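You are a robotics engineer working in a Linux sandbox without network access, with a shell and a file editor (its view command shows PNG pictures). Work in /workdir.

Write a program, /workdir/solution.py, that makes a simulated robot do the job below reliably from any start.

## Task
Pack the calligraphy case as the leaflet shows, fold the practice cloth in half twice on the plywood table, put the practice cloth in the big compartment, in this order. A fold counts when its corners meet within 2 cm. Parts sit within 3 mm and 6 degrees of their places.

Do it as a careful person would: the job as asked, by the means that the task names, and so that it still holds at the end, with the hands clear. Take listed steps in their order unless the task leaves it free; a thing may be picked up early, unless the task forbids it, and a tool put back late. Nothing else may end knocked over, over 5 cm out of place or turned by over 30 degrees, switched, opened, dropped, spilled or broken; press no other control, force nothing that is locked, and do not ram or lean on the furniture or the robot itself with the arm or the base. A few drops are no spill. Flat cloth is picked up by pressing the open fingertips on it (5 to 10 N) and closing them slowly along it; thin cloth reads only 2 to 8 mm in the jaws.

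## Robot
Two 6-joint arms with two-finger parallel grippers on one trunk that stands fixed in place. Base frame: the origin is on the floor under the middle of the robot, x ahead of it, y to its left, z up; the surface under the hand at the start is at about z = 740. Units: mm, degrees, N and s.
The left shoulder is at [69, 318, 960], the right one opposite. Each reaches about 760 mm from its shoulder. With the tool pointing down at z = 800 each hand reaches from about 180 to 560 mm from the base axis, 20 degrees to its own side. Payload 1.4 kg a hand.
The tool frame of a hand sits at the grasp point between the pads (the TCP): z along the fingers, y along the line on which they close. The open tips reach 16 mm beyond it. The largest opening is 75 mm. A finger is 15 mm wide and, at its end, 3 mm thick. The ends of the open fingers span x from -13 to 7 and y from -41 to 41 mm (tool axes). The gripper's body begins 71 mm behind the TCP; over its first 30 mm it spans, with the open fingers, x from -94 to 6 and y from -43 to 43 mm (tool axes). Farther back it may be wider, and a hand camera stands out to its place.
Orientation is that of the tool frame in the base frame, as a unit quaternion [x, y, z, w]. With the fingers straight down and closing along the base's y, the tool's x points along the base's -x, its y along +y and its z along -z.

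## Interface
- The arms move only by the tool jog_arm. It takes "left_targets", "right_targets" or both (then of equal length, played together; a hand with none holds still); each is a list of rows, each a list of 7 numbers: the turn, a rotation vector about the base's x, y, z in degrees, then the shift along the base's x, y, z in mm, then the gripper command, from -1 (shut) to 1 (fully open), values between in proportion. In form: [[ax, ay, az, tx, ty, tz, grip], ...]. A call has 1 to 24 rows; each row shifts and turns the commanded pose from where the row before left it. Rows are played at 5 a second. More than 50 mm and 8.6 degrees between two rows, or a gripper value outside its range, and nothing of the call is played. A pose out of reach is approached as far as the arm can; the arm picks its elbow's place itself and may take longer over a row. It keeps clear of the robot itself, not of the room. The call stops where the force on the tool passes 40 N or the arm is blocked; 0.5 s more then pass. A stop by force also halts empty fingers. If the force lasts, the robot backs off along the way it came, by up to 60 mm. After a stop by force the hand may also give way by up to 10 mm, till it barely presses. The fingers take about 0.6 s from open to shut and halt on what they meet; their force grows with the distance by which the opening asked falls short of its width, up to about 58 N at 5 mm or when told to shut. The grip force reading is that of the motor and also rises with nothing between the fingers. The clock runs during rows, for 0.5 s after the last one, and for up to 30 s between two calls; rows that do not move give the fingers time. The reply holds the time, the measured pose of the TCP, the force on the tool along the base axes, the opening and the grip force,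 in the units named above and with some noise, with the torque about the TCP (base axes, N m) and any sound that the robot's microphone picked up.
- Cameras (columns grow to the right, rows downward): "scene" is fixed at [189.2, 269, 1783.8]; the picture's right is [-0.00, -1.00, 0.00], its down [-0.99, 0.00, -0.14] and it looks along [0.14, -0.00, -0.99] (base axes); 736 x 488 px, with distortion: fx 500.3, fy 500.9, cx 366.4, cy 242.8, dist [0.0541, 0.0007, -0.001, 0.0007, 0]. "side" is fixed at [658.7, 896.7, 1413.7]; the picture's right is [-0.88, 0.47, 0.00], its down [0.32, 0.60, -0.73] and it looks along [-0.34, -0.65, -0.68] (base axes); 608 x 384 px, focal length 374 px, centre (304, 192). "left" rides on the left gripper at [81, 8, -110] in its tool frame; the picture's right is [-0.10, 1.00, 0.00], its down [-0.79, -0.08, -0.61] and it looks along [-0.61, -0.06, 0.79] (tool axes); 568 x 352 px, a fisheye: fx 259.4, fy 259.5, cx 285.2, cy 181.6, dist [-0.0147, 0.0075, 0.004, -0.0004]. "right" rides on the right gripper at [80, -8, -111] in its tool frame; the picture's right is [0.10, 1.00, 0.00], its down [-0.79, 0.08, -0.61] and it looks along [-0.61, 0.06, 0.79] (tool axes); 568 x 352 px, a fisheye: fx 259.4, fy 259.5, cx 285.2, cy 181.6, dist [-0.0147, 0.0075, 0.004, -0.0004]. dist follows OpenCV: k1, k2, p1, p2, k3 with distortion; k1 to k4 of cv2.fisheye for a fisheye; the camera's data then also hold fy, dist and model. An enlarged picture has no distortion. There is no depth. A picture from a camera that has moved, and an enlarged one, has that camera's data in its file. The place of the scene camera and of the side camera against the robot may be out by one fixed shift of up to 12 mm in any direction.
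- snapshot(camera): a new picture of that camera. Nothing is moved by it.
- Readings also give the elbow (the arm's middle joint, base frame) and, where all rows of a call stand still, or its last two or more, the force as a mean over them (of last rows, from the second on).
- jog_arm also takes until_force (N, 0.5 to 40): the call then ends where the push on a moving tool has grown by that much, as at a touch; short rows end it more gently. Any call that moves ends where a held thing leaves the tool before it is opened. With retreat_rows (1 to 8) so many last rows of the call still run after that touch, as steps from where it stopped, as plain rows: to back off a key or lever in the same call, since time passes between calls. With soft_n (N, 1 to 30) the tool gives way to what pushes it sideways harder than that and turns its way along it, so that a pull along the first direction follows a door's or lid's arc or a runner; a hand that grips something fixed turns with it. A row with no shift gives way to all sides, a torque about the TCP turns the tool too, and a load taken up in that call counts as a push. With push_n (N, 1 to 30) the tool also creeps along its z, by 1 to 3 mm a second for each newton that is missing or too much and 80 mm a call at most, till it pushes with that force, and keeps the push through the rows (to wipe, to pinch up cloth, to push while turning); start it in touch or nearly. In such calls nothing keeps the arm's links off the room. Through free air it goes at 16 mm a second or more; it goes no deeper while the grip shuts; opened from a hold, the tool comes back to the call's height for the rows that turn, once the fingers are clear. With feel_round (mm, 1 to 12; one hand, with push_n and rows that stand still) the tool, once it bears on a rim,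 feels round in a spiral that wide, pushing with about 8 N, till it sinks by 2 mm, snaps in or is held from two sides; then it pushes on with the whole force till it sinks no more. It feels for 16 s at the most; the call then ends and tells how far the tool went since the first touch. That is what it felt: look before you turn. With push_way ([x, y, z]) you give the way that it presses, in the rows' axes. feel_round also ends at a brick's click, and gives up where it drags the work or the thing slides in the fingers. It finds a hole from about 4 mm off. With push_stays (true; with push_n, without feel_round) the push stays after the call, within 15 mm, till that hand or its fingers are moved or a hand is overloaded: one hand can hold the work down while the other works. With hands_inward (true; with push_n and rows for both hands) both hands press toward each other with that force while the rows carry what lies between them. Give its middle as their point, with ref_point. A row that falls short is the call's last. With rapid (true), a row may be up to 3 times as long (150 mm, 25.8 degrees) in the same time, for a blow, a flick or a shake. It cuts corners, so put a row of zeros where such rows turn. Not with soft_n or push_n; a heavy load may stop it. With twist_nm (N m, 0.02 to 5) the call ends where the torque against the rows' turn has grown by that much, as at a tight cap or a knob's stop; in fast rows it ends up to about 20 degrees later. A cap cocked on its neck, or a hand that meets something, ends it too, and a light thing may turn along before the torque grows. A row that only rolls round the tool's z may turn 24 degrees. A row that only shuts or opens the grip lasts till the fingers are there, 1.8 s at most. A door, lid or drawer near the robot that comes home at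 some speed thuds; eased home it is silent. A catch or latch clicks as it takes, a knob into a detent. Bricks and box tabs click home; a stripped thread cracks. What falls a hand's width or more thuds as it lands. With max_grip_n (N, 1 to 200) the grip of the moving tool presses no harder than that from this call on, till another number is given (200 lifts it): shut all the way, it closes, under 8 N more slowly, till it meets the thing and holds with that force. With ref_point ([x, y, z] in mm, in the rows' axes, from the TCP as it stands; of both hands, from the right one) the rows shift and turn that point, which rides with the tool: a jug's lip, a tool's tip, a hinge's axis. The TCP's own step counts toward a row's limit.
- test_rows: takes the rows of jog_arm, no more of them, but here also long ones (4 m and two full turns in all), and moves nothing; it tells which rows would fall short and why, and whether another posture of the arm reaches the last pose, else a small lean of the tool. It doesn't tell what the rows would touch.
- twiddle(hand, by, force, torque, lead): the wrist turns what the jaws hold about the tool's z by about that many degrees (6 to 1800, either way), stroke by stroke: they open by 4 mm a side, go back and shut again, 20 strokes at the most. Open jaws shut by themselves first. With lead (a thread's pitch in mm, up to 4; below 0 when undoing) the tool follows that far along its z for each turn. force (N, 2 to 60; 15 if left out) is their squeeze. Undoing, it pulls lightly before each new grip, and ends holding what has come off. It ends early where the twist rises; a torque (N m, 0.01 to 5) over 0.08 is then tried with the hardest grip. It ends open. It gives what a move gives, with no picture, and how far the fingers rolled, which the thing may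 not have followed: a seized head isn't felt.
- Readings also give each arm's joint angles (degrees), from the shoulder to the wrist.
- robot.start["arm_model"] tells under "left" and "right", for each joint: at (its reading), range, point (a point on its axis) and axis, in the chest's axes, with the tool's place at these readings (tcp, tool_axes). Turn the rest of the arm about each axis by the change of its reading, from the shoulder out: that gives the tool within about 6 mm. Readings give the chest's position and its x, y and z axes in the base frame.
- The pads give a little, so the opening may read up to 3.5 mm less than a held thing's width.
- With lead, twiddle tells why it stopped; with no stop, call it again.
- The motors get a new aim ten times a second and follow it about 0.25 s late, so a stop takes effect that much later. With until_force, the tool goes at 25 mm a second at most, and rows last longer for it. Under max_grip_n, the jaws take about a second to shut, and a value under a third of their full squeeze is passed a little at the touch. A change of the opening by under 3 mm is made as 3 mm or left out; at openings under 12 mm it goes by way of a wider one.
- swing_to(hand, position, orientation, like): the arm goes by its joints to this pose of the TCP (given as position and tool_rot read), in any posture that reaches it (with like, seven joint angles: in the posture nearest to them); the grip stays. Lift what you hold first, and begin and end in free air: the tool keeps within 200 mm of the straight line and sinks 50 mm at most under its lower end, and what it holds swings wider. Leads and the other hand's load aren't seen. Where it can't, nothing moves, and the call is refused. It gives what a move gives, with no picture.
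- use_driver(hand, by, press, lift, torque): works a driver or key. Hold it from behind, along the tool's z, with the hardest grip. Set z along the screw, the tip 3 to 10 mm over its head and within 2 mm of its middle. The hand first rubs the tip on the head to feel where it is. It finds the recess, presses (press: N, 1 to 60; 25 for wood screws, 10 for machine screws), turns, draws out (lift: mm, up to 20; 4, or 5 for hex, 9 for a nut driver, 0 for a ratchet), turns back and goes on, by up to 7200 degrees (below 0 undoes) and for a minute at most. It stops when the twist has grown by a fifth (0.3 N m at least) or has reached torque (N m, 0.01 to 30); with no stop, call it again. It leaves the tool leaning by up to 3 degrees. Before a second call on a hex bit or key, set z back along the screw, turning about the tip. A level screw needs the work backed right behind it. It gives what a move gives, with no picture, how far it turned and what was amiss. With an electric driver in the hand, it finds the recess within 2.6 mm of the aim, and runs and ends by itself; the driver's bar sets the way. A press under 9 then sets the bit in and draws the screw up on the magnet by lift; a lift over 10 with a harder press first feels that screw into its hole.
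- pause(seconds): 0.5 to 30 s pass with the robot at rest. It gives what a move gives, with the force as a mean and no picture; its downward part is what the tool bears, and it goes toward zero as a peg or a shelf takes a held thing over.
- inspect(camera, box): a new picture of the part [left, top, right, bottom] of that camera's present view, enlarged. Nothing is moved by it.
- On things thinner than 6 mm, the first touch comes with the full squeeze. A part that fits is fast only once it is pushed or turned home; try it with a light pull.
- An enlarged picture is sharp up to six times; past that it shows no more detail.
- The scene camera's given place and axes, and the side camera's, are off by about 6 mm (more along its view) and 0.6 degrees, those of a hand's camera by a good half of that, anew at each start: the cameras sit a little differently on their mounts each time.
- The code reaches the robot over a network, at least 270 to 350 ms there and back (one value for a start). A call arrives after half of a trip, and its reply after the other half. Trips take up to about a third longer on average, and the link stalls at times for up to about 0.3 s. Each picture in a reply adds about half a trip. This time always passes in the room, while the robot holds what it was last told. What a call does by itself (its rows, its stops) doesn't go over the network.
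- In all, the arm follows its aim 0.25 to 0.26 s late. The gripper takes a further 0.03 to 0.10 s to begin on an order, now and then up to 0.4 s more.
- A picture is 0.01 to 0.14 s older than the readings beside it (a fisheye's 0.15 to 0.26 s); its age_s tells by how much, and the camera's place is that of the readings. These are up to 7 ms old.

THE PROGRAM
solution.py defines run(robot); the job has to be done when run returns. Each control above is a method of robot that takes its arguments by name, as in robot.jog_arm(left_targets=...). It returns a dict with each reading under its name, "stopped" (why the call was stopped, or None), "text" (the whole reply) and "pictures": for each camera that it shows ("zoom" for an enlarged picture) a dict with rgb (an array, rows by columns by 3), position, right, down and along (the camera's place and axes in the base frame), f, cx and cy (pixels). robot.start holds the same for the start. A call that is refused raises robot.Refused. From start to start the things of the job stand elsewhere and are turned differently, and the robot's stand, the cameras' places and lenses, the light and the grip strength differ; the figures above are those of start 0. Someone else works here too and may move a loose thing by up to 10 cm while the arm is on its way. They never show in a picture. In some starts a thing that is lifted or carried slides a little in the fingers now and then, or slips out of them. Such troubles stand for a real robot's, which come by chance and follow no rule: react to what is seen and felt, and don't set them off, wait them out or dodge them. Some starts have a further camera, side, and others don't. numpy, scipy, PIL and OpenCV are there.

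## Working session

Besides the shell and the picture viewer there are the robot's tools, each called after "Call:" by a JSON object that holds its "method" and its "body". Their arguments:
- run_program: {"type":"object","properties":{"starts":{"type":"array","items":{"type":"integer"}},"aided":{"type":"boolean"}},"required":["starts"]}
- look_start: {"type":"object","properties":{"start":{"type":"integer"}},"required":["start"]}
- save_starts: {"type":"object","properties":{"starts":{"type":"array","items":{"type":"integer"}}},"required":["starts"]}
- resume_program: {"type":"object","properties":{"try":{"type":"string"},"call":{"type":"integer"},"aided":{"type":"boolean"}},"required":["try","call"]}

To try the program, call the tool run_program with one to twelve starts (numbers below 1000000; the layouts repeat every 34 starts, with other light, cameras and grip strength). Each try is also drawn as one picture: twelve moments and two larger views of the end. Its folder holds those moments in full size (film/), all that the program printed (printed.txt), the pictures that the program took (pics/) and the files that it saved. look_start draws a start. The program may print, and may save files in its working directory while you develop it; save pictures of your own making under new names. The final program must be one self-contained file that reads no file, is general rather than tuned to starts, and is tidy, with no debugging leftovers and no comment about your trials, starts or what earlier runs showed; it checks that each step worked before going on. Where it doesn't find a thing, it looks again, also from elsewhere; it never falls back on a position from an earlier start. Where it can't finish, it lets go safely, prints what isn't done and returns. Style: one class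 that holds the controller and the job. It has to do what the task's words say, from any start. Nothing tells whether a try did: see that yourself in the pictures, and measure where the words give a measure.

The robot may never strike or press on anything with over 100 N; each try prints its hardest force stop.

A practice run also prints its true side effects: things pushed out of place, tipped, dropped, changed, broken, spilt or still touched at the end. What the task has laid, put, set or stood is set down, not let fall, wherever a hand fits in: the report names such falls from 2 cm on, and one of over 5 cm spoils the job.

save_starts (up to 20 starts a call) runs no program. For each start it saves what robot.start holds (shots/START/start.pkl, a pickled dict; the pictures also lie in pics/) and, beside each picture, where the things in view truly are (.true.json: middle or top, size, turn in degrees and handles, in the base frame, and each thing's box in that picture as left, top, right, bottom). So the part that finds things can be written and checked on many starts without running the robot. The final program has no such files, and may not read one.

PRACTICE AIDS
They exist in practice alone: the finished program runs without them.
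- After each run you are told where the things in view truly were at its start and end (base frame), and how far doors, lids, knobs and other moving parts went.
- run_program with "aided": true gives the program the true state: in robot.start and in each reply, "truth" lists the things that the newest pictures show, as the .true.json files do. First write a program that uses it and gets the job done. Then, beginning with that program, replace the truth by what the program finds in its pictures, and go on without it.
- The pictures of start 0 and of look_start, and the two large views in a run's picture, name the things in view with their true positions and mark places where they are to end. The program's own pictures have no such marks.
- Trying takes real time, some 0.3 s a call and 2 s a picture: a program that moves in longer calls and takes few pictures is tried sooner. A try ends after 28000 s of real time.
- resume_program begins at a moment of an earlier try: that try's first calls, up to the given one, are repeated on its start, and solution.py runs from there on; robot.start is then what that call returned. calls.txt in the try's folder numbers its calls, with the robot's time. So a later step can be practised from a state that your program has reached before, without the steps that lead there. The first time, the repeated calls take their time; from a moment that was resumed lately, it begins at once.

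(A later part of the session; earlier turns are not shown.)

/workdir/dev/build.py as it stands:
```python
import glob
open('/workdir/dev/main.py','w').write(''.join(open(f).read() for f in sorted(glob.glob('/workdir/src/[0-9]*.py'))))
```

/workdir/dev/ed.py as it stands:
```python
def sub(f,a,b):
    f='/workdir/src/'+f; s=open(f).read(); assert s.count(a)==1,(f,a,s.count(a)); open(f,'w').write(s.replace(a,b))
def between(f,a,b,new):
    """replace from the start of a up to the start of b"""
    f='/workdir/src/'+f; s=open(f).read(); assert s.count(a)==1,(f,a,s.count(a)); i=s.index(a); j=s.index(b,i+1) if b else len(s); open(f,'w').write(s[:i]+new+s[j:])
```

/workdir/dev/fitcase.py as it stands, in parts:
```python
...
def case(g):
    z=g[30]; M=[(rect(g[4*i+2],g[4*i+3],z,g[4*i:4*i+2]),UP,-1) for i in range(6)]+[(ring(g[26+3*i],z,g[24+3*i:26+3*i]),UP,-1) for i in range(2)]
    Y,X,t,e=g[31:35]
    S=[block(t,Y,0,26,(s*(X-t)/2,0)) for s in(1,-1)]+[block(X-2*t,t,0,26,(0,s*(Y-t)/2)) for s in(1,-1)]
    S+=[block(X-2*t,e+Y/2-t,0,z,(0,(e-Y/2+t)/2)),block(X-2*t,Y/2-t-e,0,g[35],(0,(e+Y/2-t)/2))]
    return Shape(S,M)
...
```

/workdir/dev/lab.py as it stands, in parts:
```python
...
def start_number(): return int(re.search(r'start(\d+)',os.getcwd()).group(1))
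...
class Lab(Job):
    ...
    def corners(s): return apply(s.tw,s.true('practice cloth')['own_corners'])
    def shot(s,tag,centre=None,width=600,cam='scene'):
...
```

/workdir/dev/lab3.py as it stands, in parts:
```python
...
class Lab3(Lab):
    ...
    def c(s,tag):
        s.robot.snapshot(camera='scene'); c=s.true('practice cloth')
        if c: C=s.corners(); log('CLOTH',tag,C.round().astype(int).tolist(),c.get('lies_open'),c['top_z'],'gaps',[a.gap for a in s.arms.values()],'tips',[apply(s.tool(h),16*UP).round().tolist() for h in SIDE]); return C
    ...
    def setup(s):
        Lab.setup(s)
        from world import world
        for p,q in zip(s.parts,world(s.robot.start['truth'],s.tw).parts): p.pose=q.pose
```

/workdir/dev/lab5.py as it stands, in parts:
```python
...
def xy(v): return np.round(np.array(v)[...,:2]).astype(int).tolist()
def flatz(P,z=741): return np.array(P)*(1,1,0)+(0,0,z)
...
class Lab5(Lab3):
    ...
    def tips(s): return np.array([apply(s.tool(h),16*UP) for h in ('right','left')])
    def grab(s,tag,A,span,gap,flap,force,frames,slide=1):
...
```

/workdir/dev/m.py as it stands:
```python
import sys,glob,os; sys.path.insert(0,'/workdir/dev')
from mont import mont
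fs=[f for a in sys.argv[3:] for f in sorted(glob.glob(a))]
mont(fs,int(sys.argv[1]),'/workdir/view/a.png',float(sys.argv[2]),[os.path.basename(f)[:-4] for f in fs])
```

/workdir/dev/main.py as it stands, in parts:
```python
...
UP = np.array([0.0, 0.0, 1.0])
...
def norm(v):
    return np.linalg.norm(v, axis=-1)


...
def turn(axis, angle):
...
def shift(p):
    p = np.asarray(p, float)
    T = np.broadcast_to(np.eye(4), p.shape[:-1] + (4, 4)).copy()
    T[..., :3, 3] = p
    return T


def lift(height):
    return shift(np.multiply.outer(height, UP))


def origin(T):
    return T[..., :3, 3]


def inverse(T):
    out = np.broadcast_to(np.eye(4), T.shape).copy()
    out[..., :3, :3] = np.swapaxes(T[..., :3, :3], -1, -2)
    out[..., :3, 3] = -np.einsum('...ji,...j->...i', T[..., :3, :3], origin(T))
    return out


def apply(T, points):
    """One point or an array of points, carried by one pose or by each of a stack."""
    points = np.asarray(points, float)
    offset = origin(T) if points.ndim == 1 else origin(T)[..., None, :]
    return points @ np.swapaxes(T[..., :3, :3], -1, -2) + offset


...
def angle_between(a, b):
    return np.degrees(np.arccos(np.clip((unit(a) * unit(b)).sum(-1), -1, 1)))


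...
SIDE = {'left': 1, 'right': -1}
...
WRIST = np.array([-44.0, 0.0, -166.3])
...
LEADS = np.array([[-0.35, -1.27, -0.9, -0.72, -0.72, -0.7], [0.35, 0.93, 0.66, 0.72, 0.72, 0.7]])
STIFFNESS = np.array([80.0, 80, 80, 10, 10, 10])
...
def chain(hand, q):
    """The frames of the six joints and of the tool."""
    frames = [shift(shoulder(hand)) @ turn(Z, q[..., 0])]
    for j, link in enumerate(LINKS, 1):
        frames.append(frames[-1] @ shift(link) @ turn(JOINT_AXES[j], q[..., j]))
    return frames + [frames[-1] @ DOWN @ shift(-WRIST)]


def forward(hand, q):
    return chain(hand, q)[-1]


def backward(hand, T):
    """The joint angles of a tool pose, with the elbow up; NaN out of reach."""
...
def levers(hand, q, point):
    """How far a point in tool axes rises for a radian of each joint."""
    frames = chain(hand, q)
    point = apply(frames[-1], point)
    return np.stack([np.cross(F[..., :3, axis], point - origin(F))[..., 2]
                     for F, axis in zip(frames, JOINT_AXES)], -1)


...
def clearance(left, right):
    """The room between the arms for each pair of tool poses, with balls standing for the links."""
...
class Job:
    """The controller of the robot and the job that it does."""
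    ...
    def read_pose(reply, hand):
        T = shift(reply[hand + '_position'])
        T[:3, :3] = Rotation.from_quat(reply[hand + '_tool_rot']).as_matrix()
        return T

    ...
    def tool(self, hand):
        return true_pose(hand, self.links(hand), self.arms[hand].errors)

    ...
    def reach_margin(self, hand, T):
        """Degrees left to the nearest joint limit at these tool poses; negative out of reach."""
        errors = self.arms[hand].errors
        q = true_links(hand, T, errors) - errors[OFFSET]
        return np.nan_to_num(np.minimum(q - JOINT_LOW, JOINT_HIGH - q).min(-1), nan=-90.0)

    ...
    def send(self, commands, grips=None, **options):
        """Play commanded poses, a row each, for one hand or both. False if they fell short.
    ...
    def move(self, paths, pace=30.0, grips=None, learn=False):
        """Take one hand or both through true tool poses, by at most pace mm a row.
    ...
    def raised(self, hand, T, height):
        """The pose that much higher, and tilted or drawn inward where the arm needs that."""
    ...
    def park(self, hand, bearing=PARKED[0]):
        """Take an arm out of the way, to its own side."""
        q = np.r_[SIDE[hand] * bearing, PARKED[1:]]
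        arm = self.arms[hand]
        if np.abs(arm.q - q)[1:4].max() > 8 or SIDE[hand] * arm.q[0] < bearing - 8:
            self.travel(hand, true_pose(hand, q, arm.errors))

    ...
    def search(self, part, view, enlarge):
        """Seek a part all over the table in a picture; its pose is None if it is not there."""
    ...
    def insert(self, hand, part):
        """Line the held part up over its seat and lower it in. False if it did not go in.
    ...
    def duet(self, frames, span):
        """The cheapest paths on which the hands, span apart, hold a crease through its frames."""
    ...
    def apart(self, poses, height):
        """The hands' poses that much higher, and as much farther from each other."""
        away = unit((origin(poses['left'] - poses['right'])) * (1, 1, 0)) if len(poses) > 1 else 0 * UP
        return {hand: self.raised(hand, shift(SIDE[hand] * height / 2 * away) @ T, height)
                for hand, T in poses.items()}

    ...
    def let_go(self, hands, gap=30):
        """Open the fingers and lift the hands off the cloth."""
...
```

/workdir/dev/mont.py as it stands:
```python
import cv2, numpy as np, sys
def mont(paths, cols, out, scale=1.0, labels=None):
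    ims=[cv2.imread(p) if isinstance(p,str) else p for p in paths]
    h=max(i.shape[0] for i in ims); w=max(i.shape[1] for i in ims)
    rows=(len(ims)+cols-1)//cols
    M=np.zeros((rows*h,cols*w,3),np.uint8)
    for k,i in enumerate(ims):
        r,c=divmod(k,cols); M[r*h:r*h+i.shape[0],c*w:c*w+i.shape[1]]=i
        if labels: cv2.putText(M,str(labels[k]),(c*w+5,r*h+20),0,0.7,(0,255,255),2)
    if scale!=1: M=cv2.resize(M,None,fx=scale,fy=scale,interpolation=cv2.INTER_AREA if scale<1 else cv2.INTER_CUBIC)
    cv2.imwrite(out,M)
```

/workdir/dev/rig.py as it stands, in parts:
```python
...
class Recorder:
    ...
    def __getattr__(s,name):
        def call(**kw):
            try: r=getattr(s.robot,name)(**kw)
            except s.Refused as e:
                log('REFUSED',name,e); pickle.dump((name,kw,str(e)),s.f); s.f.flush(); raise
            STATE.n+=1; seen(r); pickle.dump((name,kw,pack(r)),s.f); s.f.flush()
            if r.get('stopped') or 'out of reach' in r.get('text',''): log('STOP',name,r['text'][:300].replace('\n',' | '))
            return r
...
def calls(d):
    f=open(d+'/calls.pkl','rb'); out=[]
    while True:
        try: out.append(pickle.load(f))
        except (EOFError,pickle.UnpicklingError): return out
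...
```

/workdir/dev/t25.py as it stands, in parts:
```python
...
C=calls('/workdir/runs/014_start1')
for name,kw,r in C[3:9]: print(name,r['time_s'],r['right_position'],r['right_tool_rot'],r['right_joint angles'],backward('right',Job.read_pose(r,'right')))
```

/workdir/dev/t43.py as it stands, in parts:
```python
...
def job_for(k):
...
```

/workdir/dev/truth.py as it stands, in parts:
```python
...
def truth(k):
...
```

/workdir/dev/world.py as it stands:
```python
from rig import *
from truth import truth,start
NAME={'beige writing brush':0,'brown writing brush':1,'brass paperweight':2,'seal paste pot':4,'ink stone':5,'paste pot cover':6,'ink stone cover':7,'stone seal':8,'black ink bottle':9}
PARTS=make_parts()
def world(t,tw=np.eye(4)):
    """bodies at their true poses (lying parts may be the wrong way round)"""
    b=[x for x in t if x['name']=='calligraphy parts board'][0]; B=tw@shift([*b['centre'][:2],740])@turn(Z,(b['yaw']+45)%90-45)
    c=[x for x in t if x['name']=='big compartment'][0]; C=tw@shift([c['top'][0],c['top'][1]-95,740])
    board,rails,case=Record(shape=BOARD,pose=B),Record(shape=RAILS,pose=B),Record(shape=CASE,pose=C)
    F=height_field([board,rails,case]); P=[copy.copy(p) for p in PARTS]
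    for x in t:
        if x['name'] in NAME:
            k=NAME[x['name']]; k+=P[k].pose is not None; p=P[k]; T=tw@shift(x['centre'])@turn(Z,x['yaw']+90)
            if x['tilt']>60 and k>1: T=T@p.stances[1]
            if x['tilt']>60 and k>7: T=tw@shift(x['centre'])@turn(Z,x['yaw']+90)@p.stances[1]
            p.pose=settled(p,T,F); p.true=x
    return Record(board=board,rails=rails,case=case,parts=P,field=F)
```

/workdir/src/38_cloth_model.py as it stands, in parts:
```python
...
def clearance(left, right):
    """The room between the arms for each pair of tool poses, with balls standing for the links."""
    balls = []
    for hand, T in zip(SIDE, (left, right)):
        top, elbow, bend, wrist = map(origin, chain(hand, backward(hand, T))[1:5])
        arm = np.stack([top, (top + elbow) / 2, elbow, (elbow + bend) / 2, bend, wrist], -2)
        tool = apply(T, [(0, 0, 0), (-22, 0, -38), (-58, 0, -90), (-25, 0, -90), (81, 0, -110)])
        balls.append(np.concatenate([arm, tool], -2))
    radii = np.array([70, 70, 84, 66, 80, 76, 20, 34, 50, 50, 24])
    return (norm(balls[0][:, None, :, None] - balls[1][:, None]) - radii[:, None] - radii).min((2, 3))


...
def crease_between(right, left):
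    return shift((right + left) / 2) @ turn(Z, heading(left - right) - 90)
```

```bash
cd /workdir; for k in 21 55 89 123; do grep -E "GRAB|CYCLE|STOP jog" runs/025_start$k/log.txt | sed 's/corners up.*//' | cut -c11-260; echo; done; python dev/m.py 4 0.6 'runs/025_start21/x*top*' 'runs/025_start55/x*top*' 'runs/025_start89/x*top*' 'runs/025_start123/x*top*' 
```

```text
] STOP jog_arm time_s: 72.2 | left_position: [263.1, 248.6, 756.3] | left_tool_rot: [-0.698, 0.714, 0.044, 0.03] | left_contact_force: [0.6, 0.4, 2.9] | left_ft_torque: [0.03, -0.1, 0.02] | left_finger_gap: 6.1 | left_gripper_force: 0.0 | left_joint 
] GRAB k0 42 8 9 gaps [1.9, 1.9] tips shut [[31, -124], [26, 124]] 
] CYCLE 0 42 8 low held [[13, -15], [1, 8]] open [[21, -3], [1, 8]] free [[22, -3], [-10, 9]] z [742.0, 742.0] laid [[7, -144], [19, 125]] bottom end [[6, -145], [19, 125]]
] STOP jog_arm time_s: 131.3 | left_position: [413.0, 272.2, 794.5] | left_tool_rot: [-0.391, 0.92, -0.005, -0.043] | left_contact_force: [7.8, 0.9, -2.8] | left_ft_torque: [0.05, 0.07, -0.05] | left_finger_gap: 40.0 | left_gripper_force: 0.0 | left_
] STOP jog_arm time_s: 132.3 | left_position: [411.6, 270.1, 791.4] | left_tool_rot: [-0.393, 0.918, -0.006, -0.043] | left_contact_force: [7.0, 1.6, -1.9] | left_ft_torque: [0.11, 0.08, -0.11] | left_finger_gap: 40.0 | left_gripper_force: 0.1 | left
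] STOP jog_arm time_s: 133.4 | left_position: [414.1, 269.8, 790.4] | left_tool_rot: [-0.393, 0.919, -0.008, -0.037] | left_contact_force: [3.4, 0.7, -0.1] | left_ft_torque: [0.01, 0.07, -0.05] | left_finger_gap: 40.0 | left_gripper_force: 0.1 | left
] STOP jog_arm time_s: 134.4 | left_position: [413.9, 269.8, 787.4] | left_tool_rot: [-0.394, 0.919, -0.008, -0.034] | left_contact_force: [3.1, 0.5, 0.3] | left_ft_torque: [-0.03, 0.1, -0.04] | left_finger_gap: 40.0 | left_gripper_force: 0.0 | left_
] STOP jog_arm time_s: 135.4 | left_position: [414.2, 271.5, 785.0] | left_tool_rot: [-0.394, 0.919, -0.006, -0.03] | left_contact_force: [2.4, 0.9, 2.6] | left_ft_torque: [-0.1, 0.07, -0.02] | left_finger_gap: 40.0 | left_gripper_force: 0.0 | left_j
] STOP jog_arm time_s: 136.4 | left_position: [415.4, 273.0, 782.2] | left_tool_rot: [-0.394, 0.919, -0.002, -0.026] | left_contact_force: [-0.6, 0.3, 2.9] | left_ft_torque: [-0.04, 0.07, 0.0] | left_finger_gap: 40.0 | left_gripper_force: 0.1 | left_
] GRAB k1 40 -8 9 gaps [0.0, 0.0] tips shut [[17, -125], [13, 132]] 
] STOP jog_arm time_s: 146.3 | left_position: [409.4, 262.8, 764.1] | left_tool_rot: [-0.38, 0.924, -0.004, -0.045] | left_contact_force: [-3.3, -0.2, -1.4] | left_ft_torque: [-0.05, -0.04, -0.02] | left_finger_gap: 40.0 | left_gripper_force: 0.1 | l
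] STOP jog_arm time_s: 148.6 | left_position: [408.7, 262.8, 765.1] | left_tool_rot: [-0.38, 0.924, -0.001, -0.047] | left_contact_force: [-1.6, 0.9, -2.9] | left_ft_torque: [-0.09, -0.06, -0.01] | left_finger_gap: 44.2 | left_gripper_force: 0.0 | le
] STOP jog_arm time_s: 155.3 | left_position: [424.1, 256.9, 788.8] | left_tool_rot: [-0.362, 0.931, -0.006, -0.037] | left_contact_force: [3.2, 0.0, 0.8] | left_ft_torque: [0.02, 0.02, -0.03] | left_finger_gap: 44.2 | left_gripper_force: 0.0 | left_
] GRAB k1 44 8 9 gaps [0.0, 18.9] tips shut [[25, -110], [26, 129]] 
] GRAB k1 44 8 9 gaps [2.2, 0.0] tips shut [[27, -120], [38, 153]] 
] CYCLE 1 44 8 air held [[-135, -32], [-106, -7]] open [[-135, -32], [-106, -7]] free [[-135, -32], [-106, -7]] z [741.0, 741.0] laid [[95, -133], [84, 121]] bottom end [[95, -133], [84, 121]]
] GRAB k2 36 2 9 gaps [2.2, 2.2] tips shut [[20, -115], [18, 115]] 
] CYCLE 2 36 2 in held [[-12, -7], [0, 9]] open [[-26, -12], [-13, 7]] free [[-78, -10], [-65, 6]] z [742.0, 742.0] laid [[62, -167], [40, 99]] bottom end [[12, -163], [40, 104]]

] GRAB k0 42 8 9 gaps [2.2, 0.0] tips shut [[29, -124], [29, 126]] 
] GRAB k0 44 8 9 gaps [1.9, 2.2] tips shut [[29, -117], [30, 119]] 
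] CYCLE 0 44 8 out held [[16, -11], [-7, 15]] open [[16, -11], [-12, 15]] free [[17, -11], [-13, 15]] z [743.0, 743.0] laid [[5, -125], [7, 138]] bottom end [[2, -125], [9, 140]]
] STOP jog_arm time_s: 159.1 | left_position: [408.8, 290.3, 789.1] | left_tool_rot: [-0.409, 0.912, 0.015, -0.004] | left_contact_force: [5.5, 1.2, -2.9] | left_ft_torque: [-0.05, 0.05, -0.05] | left_finger_gap: 50.5 | left_gripper_force: 0.0 | left
] STOP jog_arm time_s: 160.2 | left_position: [409.8, 287.8, 785.0] | left_tool_rot: [-0.414, 0.91, 0.013, 0.003] | left_contact_force: [3.5, 1.5, 0.1] | left_ft_torque: [-0.07, 0.08, -0.06] | left_finger_gap: 50.5 | left_gripper_force: 0.1 | left_jo
] STOP jog_arm time_s: 161.4 | left_position: [410.8, 289.4, 783.4] | left_tool_rot: [-0.413, 0.911, 0.016, 0.007] | left_contact_force: [1.9, 0.6, 1.8] | left_ft_torque: [-0.04, 0.05, -0.08] | left_finger_gap: 50.5 | left_gripper_force: 0.0 | left_j
] STOP jog_arm time_s: 162.5 | left_position: [407.9, 290.5, 780.9] | left_tool_rot: [-0.413, 0.91, 0.021, 0.007] | left_contact_force: [0.4, 0.9, 2.9] | left_ft_torque: [-0.09, 0.05, -0.05] | left_finger_gap: 50.5 | left_gripper_force: 0.1 | left_jo
] STOP jog_arm time_s: 163.5 | left_position: [406.2, 291.3, 776.0] | left_tool_rot: [-0.413, 0.91, 0.025, 0.005] | left_contact_force: [0.1, 1.0, 3.4] | left_ft_torque: [-0.06, 0.07, -0.03] | left_finger_gap: 50.5 | left_gripper_force: 0.2 | left_jo
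] STOP jog_arm time_s: 164.7 | left_position: [404.2, 291.9, 771.2] | left_tool_rot: [-0.414, 0.91, 0.028, 0.004] | left_contact_force: [-0.5, 0.3, 3.9] | left_ft_torque: [-0.08, 0.07, -0.06] | left_finger_gap: 50.5 | left_gripper_force: 0.1 | left_j
] GRAB k1 50 -20 9 gaps [0.0, 0.0] tips shut [[9, -122], [0, 119]] 
] STOP jog_arm time_s: 171.5 | left_position: [419.2, 277.2, 767.6] | left_tool_rot: [-0.404, 0.914, 0.009, -0.043] | left_contact_force: [-4.2, -0.5, -0.3] | left_ft_torque: [0.08, -0.03, -0.04] | left_finger_gap: 0.0 | left_gripper_force: 42.3 | le
] STOP jog_arm time_s: 187.3 | left_position: [424.8, 272.6, 787.3] | left_tool_rot: [-0.375, 0.927, 0.016, -0.003] | left_contact_force: [8.8, 1.3, -2.3] | left_ft_torque: [-0.09, 0.1, -0.05] | left_finger_gap: 44.0 | left_gripper_force: 0.0 | left_
] STOP jog_arm time_s: 188.4 | left_position: [425.4, 272.1, 785.7] | left_tool_rot: [-0.375, 0.927, 0.012, 0.002] | left_contact_force: [4.2, 0.7, 0.9] | left_ft_torque: [0.09, 0.06, 0.07] | left_finger_gap: 44.0 | left_gripper_force: 0.0 | left_joi
] STOP jog_arm time_s: 189.7 | left_position: [422.8, 272.6, 780.5] | left_tool_rot: [-0.375, 0.927, 0.013, 0.002] | left_contact_force: [-2.5, -0.1, 1.7] | left_ft_torque: [-0.04, 0.04, 0.03] | left_finger_gap: 44.0 | left_gripper_force: 0.0 | left_
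] STOP jog_arm time_s: 190.7 | left_position: [422.3, 272.8, 776.0] | left_tool_rot: [-0.375, 0.927, 0.015, 0.001] | left_contact_force: [0.6, -0.5, 2.6] | left_ft_torque: [-0.05, 0.02, 0.03] | left_finger_gap: 44.0 | left_gripper_force: 0.1 | left_j
] STOP jog_arm time_s: 191.8 | left_position: [420.1, 273.5, 770.7] | left_tool_rot: [-0.375, 0.927, 0.019, -0.001] | left_contact_force: [-0.1, 0.9, 2.5] | left_ft_torque: [-0.07, 0.05, 0.01] | left_finger_gap: 44.0 | left_gripper_force: 0.1 | left_
] STOP jog_arm time_s: 192.8 | left_position: [417.3, 275.1, 765.2] | left_tool_rot: [-0.374, 0.927, 0.025, -0.003] | left_contact_force: [0.3, 0.6, 3.2] | left_ft_torque: [-0.07, 0.08, 0.0] | left_finger_gap: 44.0 | left_gripper_force: 0.1 | left_jo
] GRAB k1 44 8 9 gaps [0.0, 0.0] tips shut [[35, -125], [21, 117]] 
] STOP jog_arm time_s: 199.5 | left_position: [431.1, 263.0, 764.4] | left_tool_rot: [-0.362, 0.931, 0.014, -0.039] | left_contact_force: [-2.6, 0.4, 0.0] | left_ft_torque: [0.03, -0.17, -0.03] | left_finger_gap: 0.0 | left_gripper_force: 44.2 | left

] GRAB k0 42 8 9 gaps [1.7, 0.0] tips shut [[29, -123], [30, 124]] 
] GRAB k0 44 8 9 gaps [2.0, 2.3] tips shut [[27, -120], [30, 122]] 
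] CYCLE 0 44 8 airwipe held [[3, -11], [-4, 15]] open [[4, -13], [3, 18]] free [[4, -13], [4, 18]] z [743.0, 742.0] laid [[5, -126], [14, 145]] bottom end [[3, -126], [14, 145]]
] GRAB k1 44 -14 9 gaps [1.7, 0.0] tips shut [[11, -123], [10, 132]] 
] STOP jog_arm time_s: 190.9 | left_position: [415.7, 267.7, 787.4] | left_tool_rot: [-0.386, 0.922, 0.013, -0.005] | left_contact_force: [7.4, 1.0, -1.8] | left_ft_torque: [0.06, 0.07, -0.03] | left_finger_gap: 44.1 | left_gripper_force: 0.1 | left_
] STOP jog_arm time_s: 192.0 | left_position: [418.5, 265.5, 786.0] | left_tool_rot: [-0.384, 0.923, 0.004, -0.002] | left_contact_force: [4.3, 0.0, 0.7] | left_ft_torque: [0.06, 0.07, 0.06] | left_finger_gap: 44.1 | left_gripper_force: 0.1 | left_jo
] STOP jog_arm time_s: 193.2 | left_position: [418.6, 265.6, 782.3] | left_tool_rot: [-0.382, 0.924, 0.003, 0.002] | left_contact_force: [0.1, 1.0, 2.8] | left_ft_torque: [-0.03, 0.06, 0.06] | left_finger_gap: 44.1 | left_gripper_force: 0.2 | left_jo
] STOP jog_arm time_s: 194.3 | left_position: [414.9, 265.9, 775.5] | left_tool_rot: [-0.38, 0.925, 0.005, -0.004] | left_contact_force: [-0.2, 0.4, 3.1] | left_ft_torque: [-0.06, 0.03, 0.06] | left_finger_gap: 44.1 | left_gripper_force: 0.1 | left_j
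] STOP jog_arm time_s: 195.3 | left_position: [413.0, 267.4, 770.5] | left_tool_rot: [-0.38, 0.925, 0.012, -0.006] | left_contact_force: [0.0, -0.1, 3.2] | left_ft_torque: [-0.09, 0.07, 0.02] | left_finger_gap: 44.1 | left_gripper_force: 0.0 | left_j
] STOP jog_arm time_s: 196.4 | left_position: [410.1, 268.9, 763.5] | left_tool_rot: [-0.38, 0.925, 0.017, -0.008] | left_contact_force: [0.4, 0.2, 2.7] | left_ft_torque: [-0.06, 0.09, 0.05] | left_finger_gap: 44.1 | left_gripper_force: 0.0 | left_jo
] GRAB k1 44 8 9 gaps [0.0, 0.0] tips shut [[33, -121], [23, 106]] 

] GRAB k0 42 8 9 gaps [2.2, 1.8] tips shut [[29, -124], [29, 125]] 
] CYCLE 0 42 8 air held [[3, -12], [-11, 11]] open [[3, -12], [-12, 12]] free [[5, -11], [-23, 6]] z [743.0, 745.0] laid [[4, -133], [10, 141]] bottom end [[3, -133], [10, 141]]
] GRAB k1 36 -4 9 gaps [1.8, 0.0] tips shut [[12, -124], [21, 134]] 
] GRAB k1 44 8 9 gaps [1.8, 1.8] tips shut [[28, -120], [33, 122]] 
] CYCLE 1 44 8 in held [[13, -17], [-16, 8]] open [[16, -13], [-28, 7]] free [[-49, -18], [-78, 5]] z [745.0, 743.0] laid [[11, -117], [36, 147]] bottom end [[-9, -118], [25, 150]]
] GRAB k2 40 8 9 gaps [2.2, 1.8] tips shut [[28, -124], [24, 126]] 
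] CYCLE 2 40 8 out held [[68, -8], [83, 13]] open [[70, -7], [81, 13]] free [[71, -8], [81, 13]] z [746.0, 741.0] laid [[92, -141], [123, 124]] bottom end [[78, -138], [117, 124]]
] GRAB k3 40 -8 9 gaps [2.2, 2.5] tips shut [[18, -121], [13, 123]] 
] CYCLE 3 40 -8 wipe held [[5, -12], [55, -55]] open [[6, -15], [55, -55]] free [[-28, -13], [31, -56]] z [741.0, 741.0] laid [[255, -79], [223, 148]] bottom end [[192, -79], [125, 153]]
] GRAB k4 36 2 9 gaps [1.8, 0.0] tips shut [[16, -111], [12, 112]] 
] GRAB k4 44 8 9 gaps [2.2, 0.0] tips shut [[25, -107], [27, 109]] 
] GRAB k4 44 8 9 gaps [1.4, 0.0] tips shut [[22, -109], [27, 110]] 
] CYCLE 4 44 8 high held [[136, 56], [2, 36]] open [[136, 56], [2, 36]] free [[136, 56], [2, 36]] z [743.0, 741.0] laid [[94, -147], [135, 64]] bottom end [[94, -147], [135, 64]]
] GRAB k5 50 -20 9 gaps [1.8, 2.2] tips shut [[5, -98], [3, 95]] 
] CYCLE 5 50 -20 airwipe held [[6, 5], [98, 16]] open [[3, 3], [99, 15]] free [[7, 3], [98, 16]] z [741.0, 741.0] laid [[240, 20], [232, 139]] bottom end [[219, 28], [120, 149]]
```

View /workdir/view/a.png

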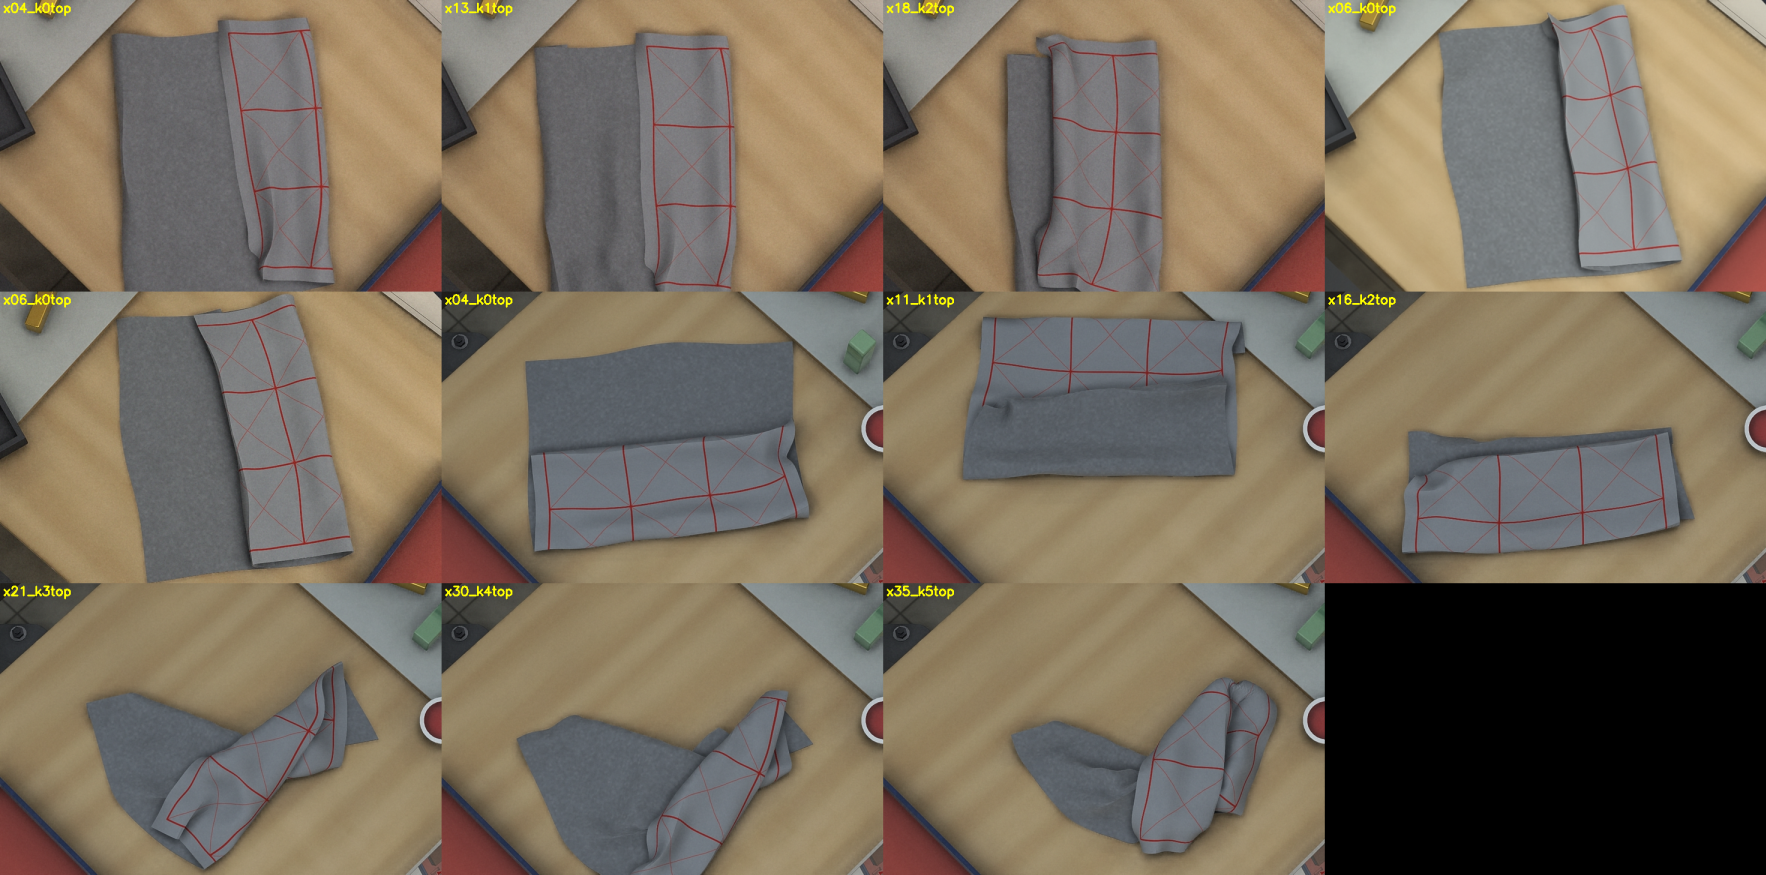

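```bash
cd /workdir; sed -n '/^def work/,$p' runs/023_start2/solution.py; for d in runs/022_start* runs/023_start*; do echo $d; grep -E "CLOTH (shut|up|hang|down|free)|RESULT" $d/log.txt | python -c "
import sys,re,numpy as np
o=[]
for l in sys.stdin:
    if 'RESULT' in l: print('   ',' '.join(o),'|',re.sub(r'array|\.|\s+',' ',l[18:]).replace('  ',' ')); o=[]; continue
    tag=l.split('CLOTH')[1].split()[0]; C=np.array(eval(re.search(r'\[\[.*?\]\]',l[12:]).group()))
    if tag=='up': o.append('gaps '+re.search(r'gaps (\[.*?\])',l).group(1))
    if tag=='hang': o.append('hang z '+str((C[:,2]-740).tolist())+' xy '+str((C-C.mean(0))[:,:2].round().astype(int).tolist()))
"; done
```

```text
runs/022_start126
runs/022_start154
runs/022_start2
runs/022_start200
runs/022_start41
    gaps [1.9, 1.9] hang z [46, 11, 17, 41] xy [[102, 56], [-114, -26], [-67, -50], [78, 20]] |  f1 [ ([-37 , 2 ]), ([ 51 , -61 ])] 
    gaps [5.0, 8.2] hang z [31, 46, 1, 66] xy [[23, -15], [-25, 2], [-15, 6], [18, 6]] |  f2 spread 53 [[20 0, -17 0], [-23 0, 10 0], [23 0, 5 0], [-21 0, 3 0]] 
runs/022_start77
    gaps [3.2, 2.9] hang z [46, 33, 34, 43] xy [[132, 37], [-128, -25], [-118, -31], [116, 19]] |  f1 [ ([ -9 , -19 ]), ([ -6 , -15 ])] 
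    gaps [2.9, 2.2] hang z [30, 76, 37, 33] xy [[24, -4], [-30, 10], [-17, 9], [22, -15]] |  f2 spread 97 [[32 0, 6 0], [-65 0, 2 0], [13 0, 8 0], [19 0, -15 0]] 
runs/023_start126
    gaps [2.2, 2.2] hang z [29, 37, 29, 29] xy [[130, 50], [-131, -28], [-132, -40], [134, 19]] |  f1 [ ([ -6 , -21 ]), ([ -6 , -21 ])] 
    gaps [2.9, 3.7] hang z [43, 44, 30, 34] xy [[17, 20], [-15, 10], [-14, -17], [12, -14]] |  f2 spread 50 [[6 0, 27 0], [-14 0, 4 0], [-13 0, -20 0], [21 0, -12 0]] 
runs/023_start154
runs/023_start2
    gaps [2.4, 2.4] hang z [25, 26, 16, 32] xy [[130, 44], [-134, -25], [-129, -46], [134, 27]] |  f1 [ ([ 3 , -32 ]), ([ 4 , -5 ])] 
    gaps [8.8, 3.2] hang z [24, 44, 39, 12] xy [[12, 6], [-16, 15], [-9, 8], [13, -29]] |  f2 spread 67 [[12 0, 17 0], [-29 0, 11 0], [-12 0, -5 0], [29 0, -23 0]] 
runs/023_start41
    gaps [2.5, 2.5] hang z [42, 34, 26, 9] xy [[143, 44], [-122, -26], [-141, -44], [121, 26]] |  f1 [ ([-22 , 24 ]), ([-23 , -1 ])] 
    gaps [4.0, 2.9] hang z [12, 52, 34, 27] xy [[18, -20], [-16, -3], [-15, 7], [12, 15]] |  f2 spread 77 [[42 0, -15 0], [-34 0, -6 0], [-23 0, 2 0], [15 0, 19 0]] 
```

```bash
cd /workdir; python - <<'E'
import sys; sys.path.insert(0,'dev')
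from rig import *
for d in ('025_start55','025_start21'):
  n=0
  for name,kw,r in calls('runs/'+d):
    if isinstance(r,dict) and r.get('stopped') and n<3:
        n+=1; print(d,r['stopped'],[ (k,r[k]) for k in('left_position','right_position','left_elbow','right_elbow')], r['text'][-200:].replace('\n','|'))
E
cd dev; python - <<'E'
from t43 import *
for k in range(34):
    W=world(truth(k)); c=origin(W.case.pose)
    print(k,c[:2].round(),int(min(apply(p.pose,p.shape.points)[:,1].min() for p in W.parts)-c[1]),end=' | ')
E
```

```text
025_start55 stopped in row 3 (left hand): the arm was blocked (arm near the other arm); the commanded pose is now the measured one [('left_position', [419.2, 277.2, 767.6]), ('right_position', [270.4, 96.4, 762.3]), ('left_elbow', [264.0, 306.0, 1149.1]), ('right_elbow', [183.0, -76.0, 1079.0])] ]|chest axes: [[1.0, 0.0, 0.0], [0.0, 1.0, 0.0], [0.0, 0.0, 1.0]]|stops so far: 1|stopped in row 3 (left hand): the arm was blocked (arm near the other arm); the commanded pose is now the measured one
025_start55 stopped in row 4 (left hand): the arm was blocked (hand on the other arm); the commanded pose is now the measured one [('left_position', [431.1, 263.0, 764.4]), ('right_position', [270.1, 95.8, 762.1]), ('left_elbow', [273.0, 296.0, 1140.0]), ('right_elbow', [184.1, -76.8, 1080.0])]  [[1.0, 0.0, 0.0001], [0.0, 1.0, 0.0001], [-0.0001, -0.0001, 1.0]]|stops so far: 2|stopped in row 4 (left hand): the arm was blocked (hand on the other arm); the commanded pose is now the measured one
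025_start21 stopped in row 11 (right hand): the held thing left the tool; the commanded pose is now the measured one [('left_position', [263.1, 248.6, 756.3]), ('right_position', [264.1, 10.0, 761.7]), ('left_elbow', [140.9, 290.1, 1217.2]), ('right_elbow', [155.0, -141.1, 1165.8])] ition: [0.0, 0.1, 959.8]|chest axes: [[1.0, 0.0, 0.0001], [0.0, 1.0, 0.0], [-0.0001, 0.0, 1.0]]|stopped in row 11 (right hand): the held thing left the tool; the commanded pose is now the measured one
025_start21 stopped in row 7 (left hand): the arm was blocked (arm near the other arm); the commanded pose is now the measured one [('left_position', [424.1, 256.9, 788.8]), ('right_position', [224.9, 85.3, 806.2]), ('left_elbow', [256.1, 296.9, 1155.7]), ('right_elbow', [172.0, -76.9, 1091.0])] ]|chest axes: [[1.0, 0.0, 0.0], [0.0, 1.0, 0.0], [0.0, 0.0, 1.0]]|stops so far: 1|stopped in row 7 (left hand): the arm was blocked (arm near the other arm); the commanded pose is now the measured one
0 [ 398. -140.] 507 | 1 [ 398. -290.] 486 | 2 [ 398. -190.] 502 | 3 [ 398. -190.] 520 | 4 [ 398. -190.] 496 | 5 [ 448. -140.] 485 | 6 [ 348. -190.] 486 | 7 [348. -90.] 517 | 8 [ 398. -190.] 514 | 9 [ 348. -290.] 518 | 10 [ 448. -190.] 484 | 11 [ 348. -240.] 478 | 12 [ 448. -190.] 478 | 13 [ 398. -140.] 512 | 14 [ 398. -190.] 477 | 15 [ 398. -140.] 501 | 16 [ 498. -190.] 477 | 17 [ 348. -240.] 511 | 18 [ 348. -290.] 484 | 19 [ 348. -190.] 506 | 20 [ 398. -190.] 501 | 21 [ 398. -240.] 508 | 22 [ 348. -140.] 492 | 23 [ 348. -240.] 506 | 24 [ 448. -190.] 505 | 25 [ 348. -240.] 498 | 26 [ 398. -190.] 496 | 27 [ 398. -190.] 523 | 28 [ 348. -240.] 514 | 29 [398. -90.] 477 | 30 [ 398. -140.] 505 | 31 [ 448. -140.] 525 | 32 [ 448. -240.] 459 | 33 [ 398. -190.] 482 | 
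```

```bash
cd /workdir; cat > dev/t53.py <<'E'
import sys,glob; sys.path.insert(0,'/workdir/dev')
from rig import *
names='top up elbow fore bend wrist tip fing body body2 cam'.split(); radii=np.array([70,70,84,66,80,76,20,34,50,50,24])
def B(hand,T):
    top,elbow,bend,wrist=map(origin,chain(hand,backward(hand,T))[1:5])
    return np.vstack([top,(top+elbow)/2,elbow,(elbow+bend)/2,bend,wrist,apply(T,[(0,0,0),(-22,0,-38),(-58,0,-90),(-25,0,-90),(81,0,-110)])])
ok={}
for d in sorted(glob.glob('runs/02*')):
  seen=0
  for name,kw,r in calls(d):
    if not isinstance(r,dict) or 'left_position' not in r: continue
    L,R=(Job.read_pose(r,h) for h in SIDE); D=norm(B('left',L)[:,None]-B('right',R))-radii[:,None]-radii
    if r.get('stopped') and 'other arm' in r['stopped']:
        seen+=1
        if seen<4: print(d[5:],r['stopped'][15:75],[(names[i//11],names[i%11],int(D.flat[i])) for i in D.ravel().argsort()[:3]],origin(inverse(L)@R).round(),r['left_finger_gap'])
    else:
        i=D.argmin(); k=(names[i//11],names[i%11]); ok[k]=min(ok.get(k,999),D.flat[i])
print({k:int(v) for k,v in ok.items() if v<50})
E
python dev/t53.py
```

```text
Traceback (most recent call last):
  File "/workdir/dev/t53.py", line 10, in <module>
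    for name,kw,r in calls(d):
                     ~~~~~^^^
  File "/workdir/dev/rig.py", line 32, in calls
    f=open(d+'/calls.pkl','rb'); out=[]
FileNotFoundError: [Errno 2] No such file or directory: 'runs/021_start2/calls.pkl'
```

```bash
cd /workdir; sed -i "s#for d in sorted(glob.glob('runs/02\*')):#for d in sorted(os.path.dirname(f) for f in glob.glob('runs/02*/calls.pkl')):#" dev/t53.py; python dev/t53.py
```

```text
025_start21 7 (left hand): the arm was blocked (arm near the other arm); [('elbow', 'bend', 32), ('cam', 'wrist', 33), ('fore', 'bend', 34)] [263.   8.   2.] 44.2
025_start55 3 (left hand): the arm was blocked (arm near the other arm); [('cam', 'wrist', 23), ('cam', 'body', 32), ('fore', 'bend', 55)] [233. -12.  21.] 0.0
025_start55 4 (left hand): the arm was blocked (hand on the other arm);  [('cam', 'wrist', 21), ('cam', 'body', 28), ('fore', 'bend', 46)] [231. -15.  16.] 0.0
{('elbow', 'bend'): 23, ('top', 'cam'): 41, ('wrist', 'wrist'): 39, ('cam', 'body'): 5, ('up', 'wrist'): 39, ('elbow', 'wrist'): 20, ('tip', 'tip'): 21, ('cam', 'wrist'): 18, ('body', 'body'): -2, ('up', 'body2'): 24}
```

```bash
cd /workdir; python - <<'E'
import sys; sys.path.insert(0,'dev')
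from rig import *
for d in ('025_start55',):
  n=0
  for name,kw,r in calls('runs/'+d):
    if isinstance(r,dict) and 'out of reach' in r.get('text','') and n<2:
        n+=1; print(d,r['stopped'],[ (k,r[k]) for k in('left_position','right_position','left_tool_rot','right_tool_rot','left_elbow','right_elbow')], r['text'][-420:].replace('\n','|'))
        L,R=(Job.read_pose(r,h) for h in SIDE); print(clearance(L[None],R[None]),apply(L,(81,0,-110)),apply(R,(81,0,-110)),apply(R,WRIST),apply(L,WRIST))
E
python dev/m.py 2 1 'runs/025_start55/x0[79]*' ; ls runs/025_start55/ runs/025_start55/film
```

```text
025_start55 None [('left_position', [408.8, 290.3, 789.1]), ('right_position', [246.2, 110.6, 803.4]), ('left_tool_rot', [-0.409, 0.912, 0.015, -0.004]), ('right_tool_rot', [-0.429, 0.903, -0.011, -0.032]), ('left_elbow', [235.1, 309.0, 1172.9]), ('right_elbow', [174.1, -67.9, 1073.2])] .5, 72.5, 88.8, 13.1]|right_elbow: [174.1, -67.9, 1073.2]|right hand out of reach, approached as far as the arm can: row 9 (row 9: the arm would meet the other arm; short by 6.0 mm and 0.0 degrees)|left joints allow a turn about the tool's z of: [170.0, -70.0]|right joints allow a turn about the tool's z of: [0.0, -60.0]|chest position: [0.1, 0.0, 959.9]|chest axes: [[1.0, 0.0, 0.0], [0.0, 1.0, 0.0], [0.0, 0.0, 1.0]]
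[[23.64]] [357.08 227.17 898.64] [200.48  53.14 918.59] [281.96 152.5  966.36] [441.32 319.15 955.54]
025_start55 None [('left_position', [409.8, 287.8, 785.0]), ('right_position', [249.9, 113.5, 798.3]), ('left_tool_rot', [-0.414, 0.91, 0.013, 0.003]), ('right_tool_rot', [-0.428, 0.903, -0.015, -0.028]), ('left_elbow', [235.8, 308.1, 1172.9]), ('right_elbow', [175.0, -64.8, 1064.8])] , 72.9, 89.4, 13.2]|right_elbow: [175.0, -64.8, 1064.8]|right hand out of reach, approached as far as the arm can: row 1 (row 1: the arm would meet the other arm; short by 6.0 mm and 1.0 degrees)|left joints allow a turn about the tool's z of: [170.0, -70.0]|right joints allow a turn about the tool's z of: [100.0, -70.0]|chest position: [0.1, 0.0, 959.9]|chest axes: [[1.0, 0.0, 0.0], [0.0, 1.0, 0.0], [0.0, 0.0, 1.0]]
[[17.22]] [357.16 223.88 893.65] [202.87  56.55 913.22] [283.98 155.98 961.47] [439.59 316.61 951.95]
runs/025_start55/:
calls.pkl
calls.txt
film
film.png
log.txt
pics
printed.txt
solution.py
x00_k0up_left.png
x01_k0up_right.png
x02_k0up_left.png
x03_k0up_right.png
x04_k0open_left.png
x05_k0open_right.png
x06_k0top.png
x07_k1up_left.png
x08_k1up_right.png
x09_k1up_left.png
x10_k1up_right.png

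runs/025_start55/film:
00_0s.png
01_17s.png
02_40s.png
03_59s.png
04_71s.png
05_92s.png
06_105s.png
07_128s.png
08_144s.png
09_165s.png
10_193s.png
11_205s.png
```

```bash
cd /workdir; python - <<'E'
import sys; sys.path.insert(0,'dev')
from ed import *
sub('38_cloth_model.py','50, 50, 24])','50, 50, 44])')
E
python dev/build.py
cat >> dev/lab5.py <<'E'
    def rub3(s,hands,gap,force,slide):
        def pressed(h,n):
            arm=s.arms[h]; lev=levers(h,arm.q,16*UP); lead=backward(h,arm.command)-arm.q
            want=-np.degrees(force*lev/1000/STIFFNESS)+np.where(lev>0,LEADS[0],LEADS[1])*np.minimum(np.abs(lev)/60,1)
            return lift(0.3*(np.arange(n)%2))@forward(h,arm.q+lead+np.outer(np.minimum((np.arange(n)+1)/3,1),want-lead))
        z0=s.tips()[:,2]; s.send({h:pressed(h,4) for h in hands}); z1=s.tips()[:,2]
        for _ in range(4):
            steps=2+int(max(abs(s.arms[h].gap-gap) for h in hands)/6); closed=np.r_[np.zeros(2),np.linspace(0,1,steps),1]
            if s.send({h:pressed(h,len(closed)) for h in hands},{h:np.clip((s.arms[h].gap+(gap-s.arms[h].gap)*closed)/37.5-1,-1,1) for h in hands}): break
        log('PRESS z',z0.round(1),z1.round(1),s.tips()[:,2].round(1),'roll',[round(90-angle_between(s.tool(h)[:3,1],UP),1) for h in('right','left')])
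def opening(j,gap,rows=3):
    for _ in range(3):
        if j.send({h:np.repeat(j.arms[h].command[None],rows+1,0) for h in SIDE},{h:np.r_[np.linspace(j.arms[h].grip,gap/37.5-1,rows+1)[1:],gap/37.5-1] for h in SIDE}): break
E
cat > solution.py <<'E'
import sys; sys.path.insert(0,'/workdir/dev')
from lab5 import *
def run(robot):
    j=Lab5(Recorder(robot)); STATE.job=j
    try: work(j)
    except Exception as e: log(traceback.format_exc()); print('FAILED',repr(e)[:100])
def work(j):
    j.setup(); v=start_number()//34%4; j.c('flat'); C=j.corners(); O=crease_between(*flatz(C[[1,0]])); span=246
    PIN=[(42,8),(36,5),(48,8),(38,12)]
    REL=[(0,6,40,0),(25,10,36,0),(0,18,60,0),(0,10,30,50),(40,14,36,0)]
    for k in range(10):
        d=1-2*(k%2); gap,flap=PIN[(k//2+v)%4]; roll,z,op,wipe=REL[(k//2+v+(k%2)*2)%5]; tag=f'k{k}'
        if d>0: roll=min(roll,25)
        for attempt in range(3):
            C=j.corners(); A=crease_between(*flatz(C[[1,0]],741+(d<0)*1.5)); hold=gap+flap
            A=A@shift((0 if d>0 else -(2*flap+gap),0,0)); x0=apply(inverse(O),apply(A,(flap+gap/2,0,0)))[0]
            xs=[(x0,25),(70,65),(130,95),(190,60),(225,30),(240,z+2)] if d>0 else [(x0,25),(200,70),(150,95),(100,65),(65,30),(hold+8,z)]
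            P=j.grab(tag,A,span,gap,flap,7,[O@shift((x,0,h)) for x,h in xs],slide=0)
            if min(a.gap for a in j.arms.values())>.4: break
            j.move({h:lift(5)@P[h][0] for h in P},8); j.let_go(SIDE,40); j.c('again'); gap,flap=46,8
        for h in P:
            for i,f in zip((-2,-1),(.6,1)):
                F=O@shift((xs[i][0],0,xs[i][1])); T=F@turn(Y,d*roll*f)@inverse(F)@P[h][i]
                if j.reach_margin(h,T)>0: P[h][i]=T
                else: log('no roll',h)
        j.move({h:P[h][2:] for h in P},10); D=j.c(tag+' down'); t=j.tips(); I=inverse(O)
        for h in P: j.shot(tag+'down_'+h,cam=h)
        opening(j,op); Q=j.c(tag+' open')
        for h in P: j.shot(tag+'open_'+h,cam=h)
        if wipe: j.move({h:shift(O[:3,0]*d*(wipe if d>0 else 25))@P[h][-1] for h in P},8)
        poses={h:j.tool(h) for h in SIDE}; clear=j.apart(poses,80); j.move({h:[j.raised(h,T,40),clear[h]] for h,T in poses.items()},12); F=j.c(tag+' free')
        f=lambda Q:xy((apply(I,Q[[1,0]])-apply(I,t))*(d,1,1))
        log('CYCLE',k,'pin',gap,flap,'rel',roll,z,op,wipe,'held',f(D),'open',f(Q),'free',f(F),'z',F[[1,0],2].round().tolist(),'far',xy(apply(I,F[[2,3]])))
        for h in SIDE: j.park(h,50)
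        j.shot(tag+'top',apply(O,(171,0,0)),500)
E
cd dev; cat > t52.py <<'E'
from t43 import *
j=job_for(3); W=world(truth(3))
for p,q in zip(j.parts,W.parts): p.pose=q.pose
O=crease_between(j.C[1],j.C[0])
for xs in ([(23,0),(23,25),(70,65),(130,95),(190,60),(225,30),(240,8)],[(270,0),(270,25),(200,70),(150,95),(100,65),(65,30),(49,6)]):
    print(j.duet(np.array([O@shift((x,0,h)) for x,h in xs]),246).cost)
E
python t52.py
```

```text
3.6759897658315053
27.861111111111104
```

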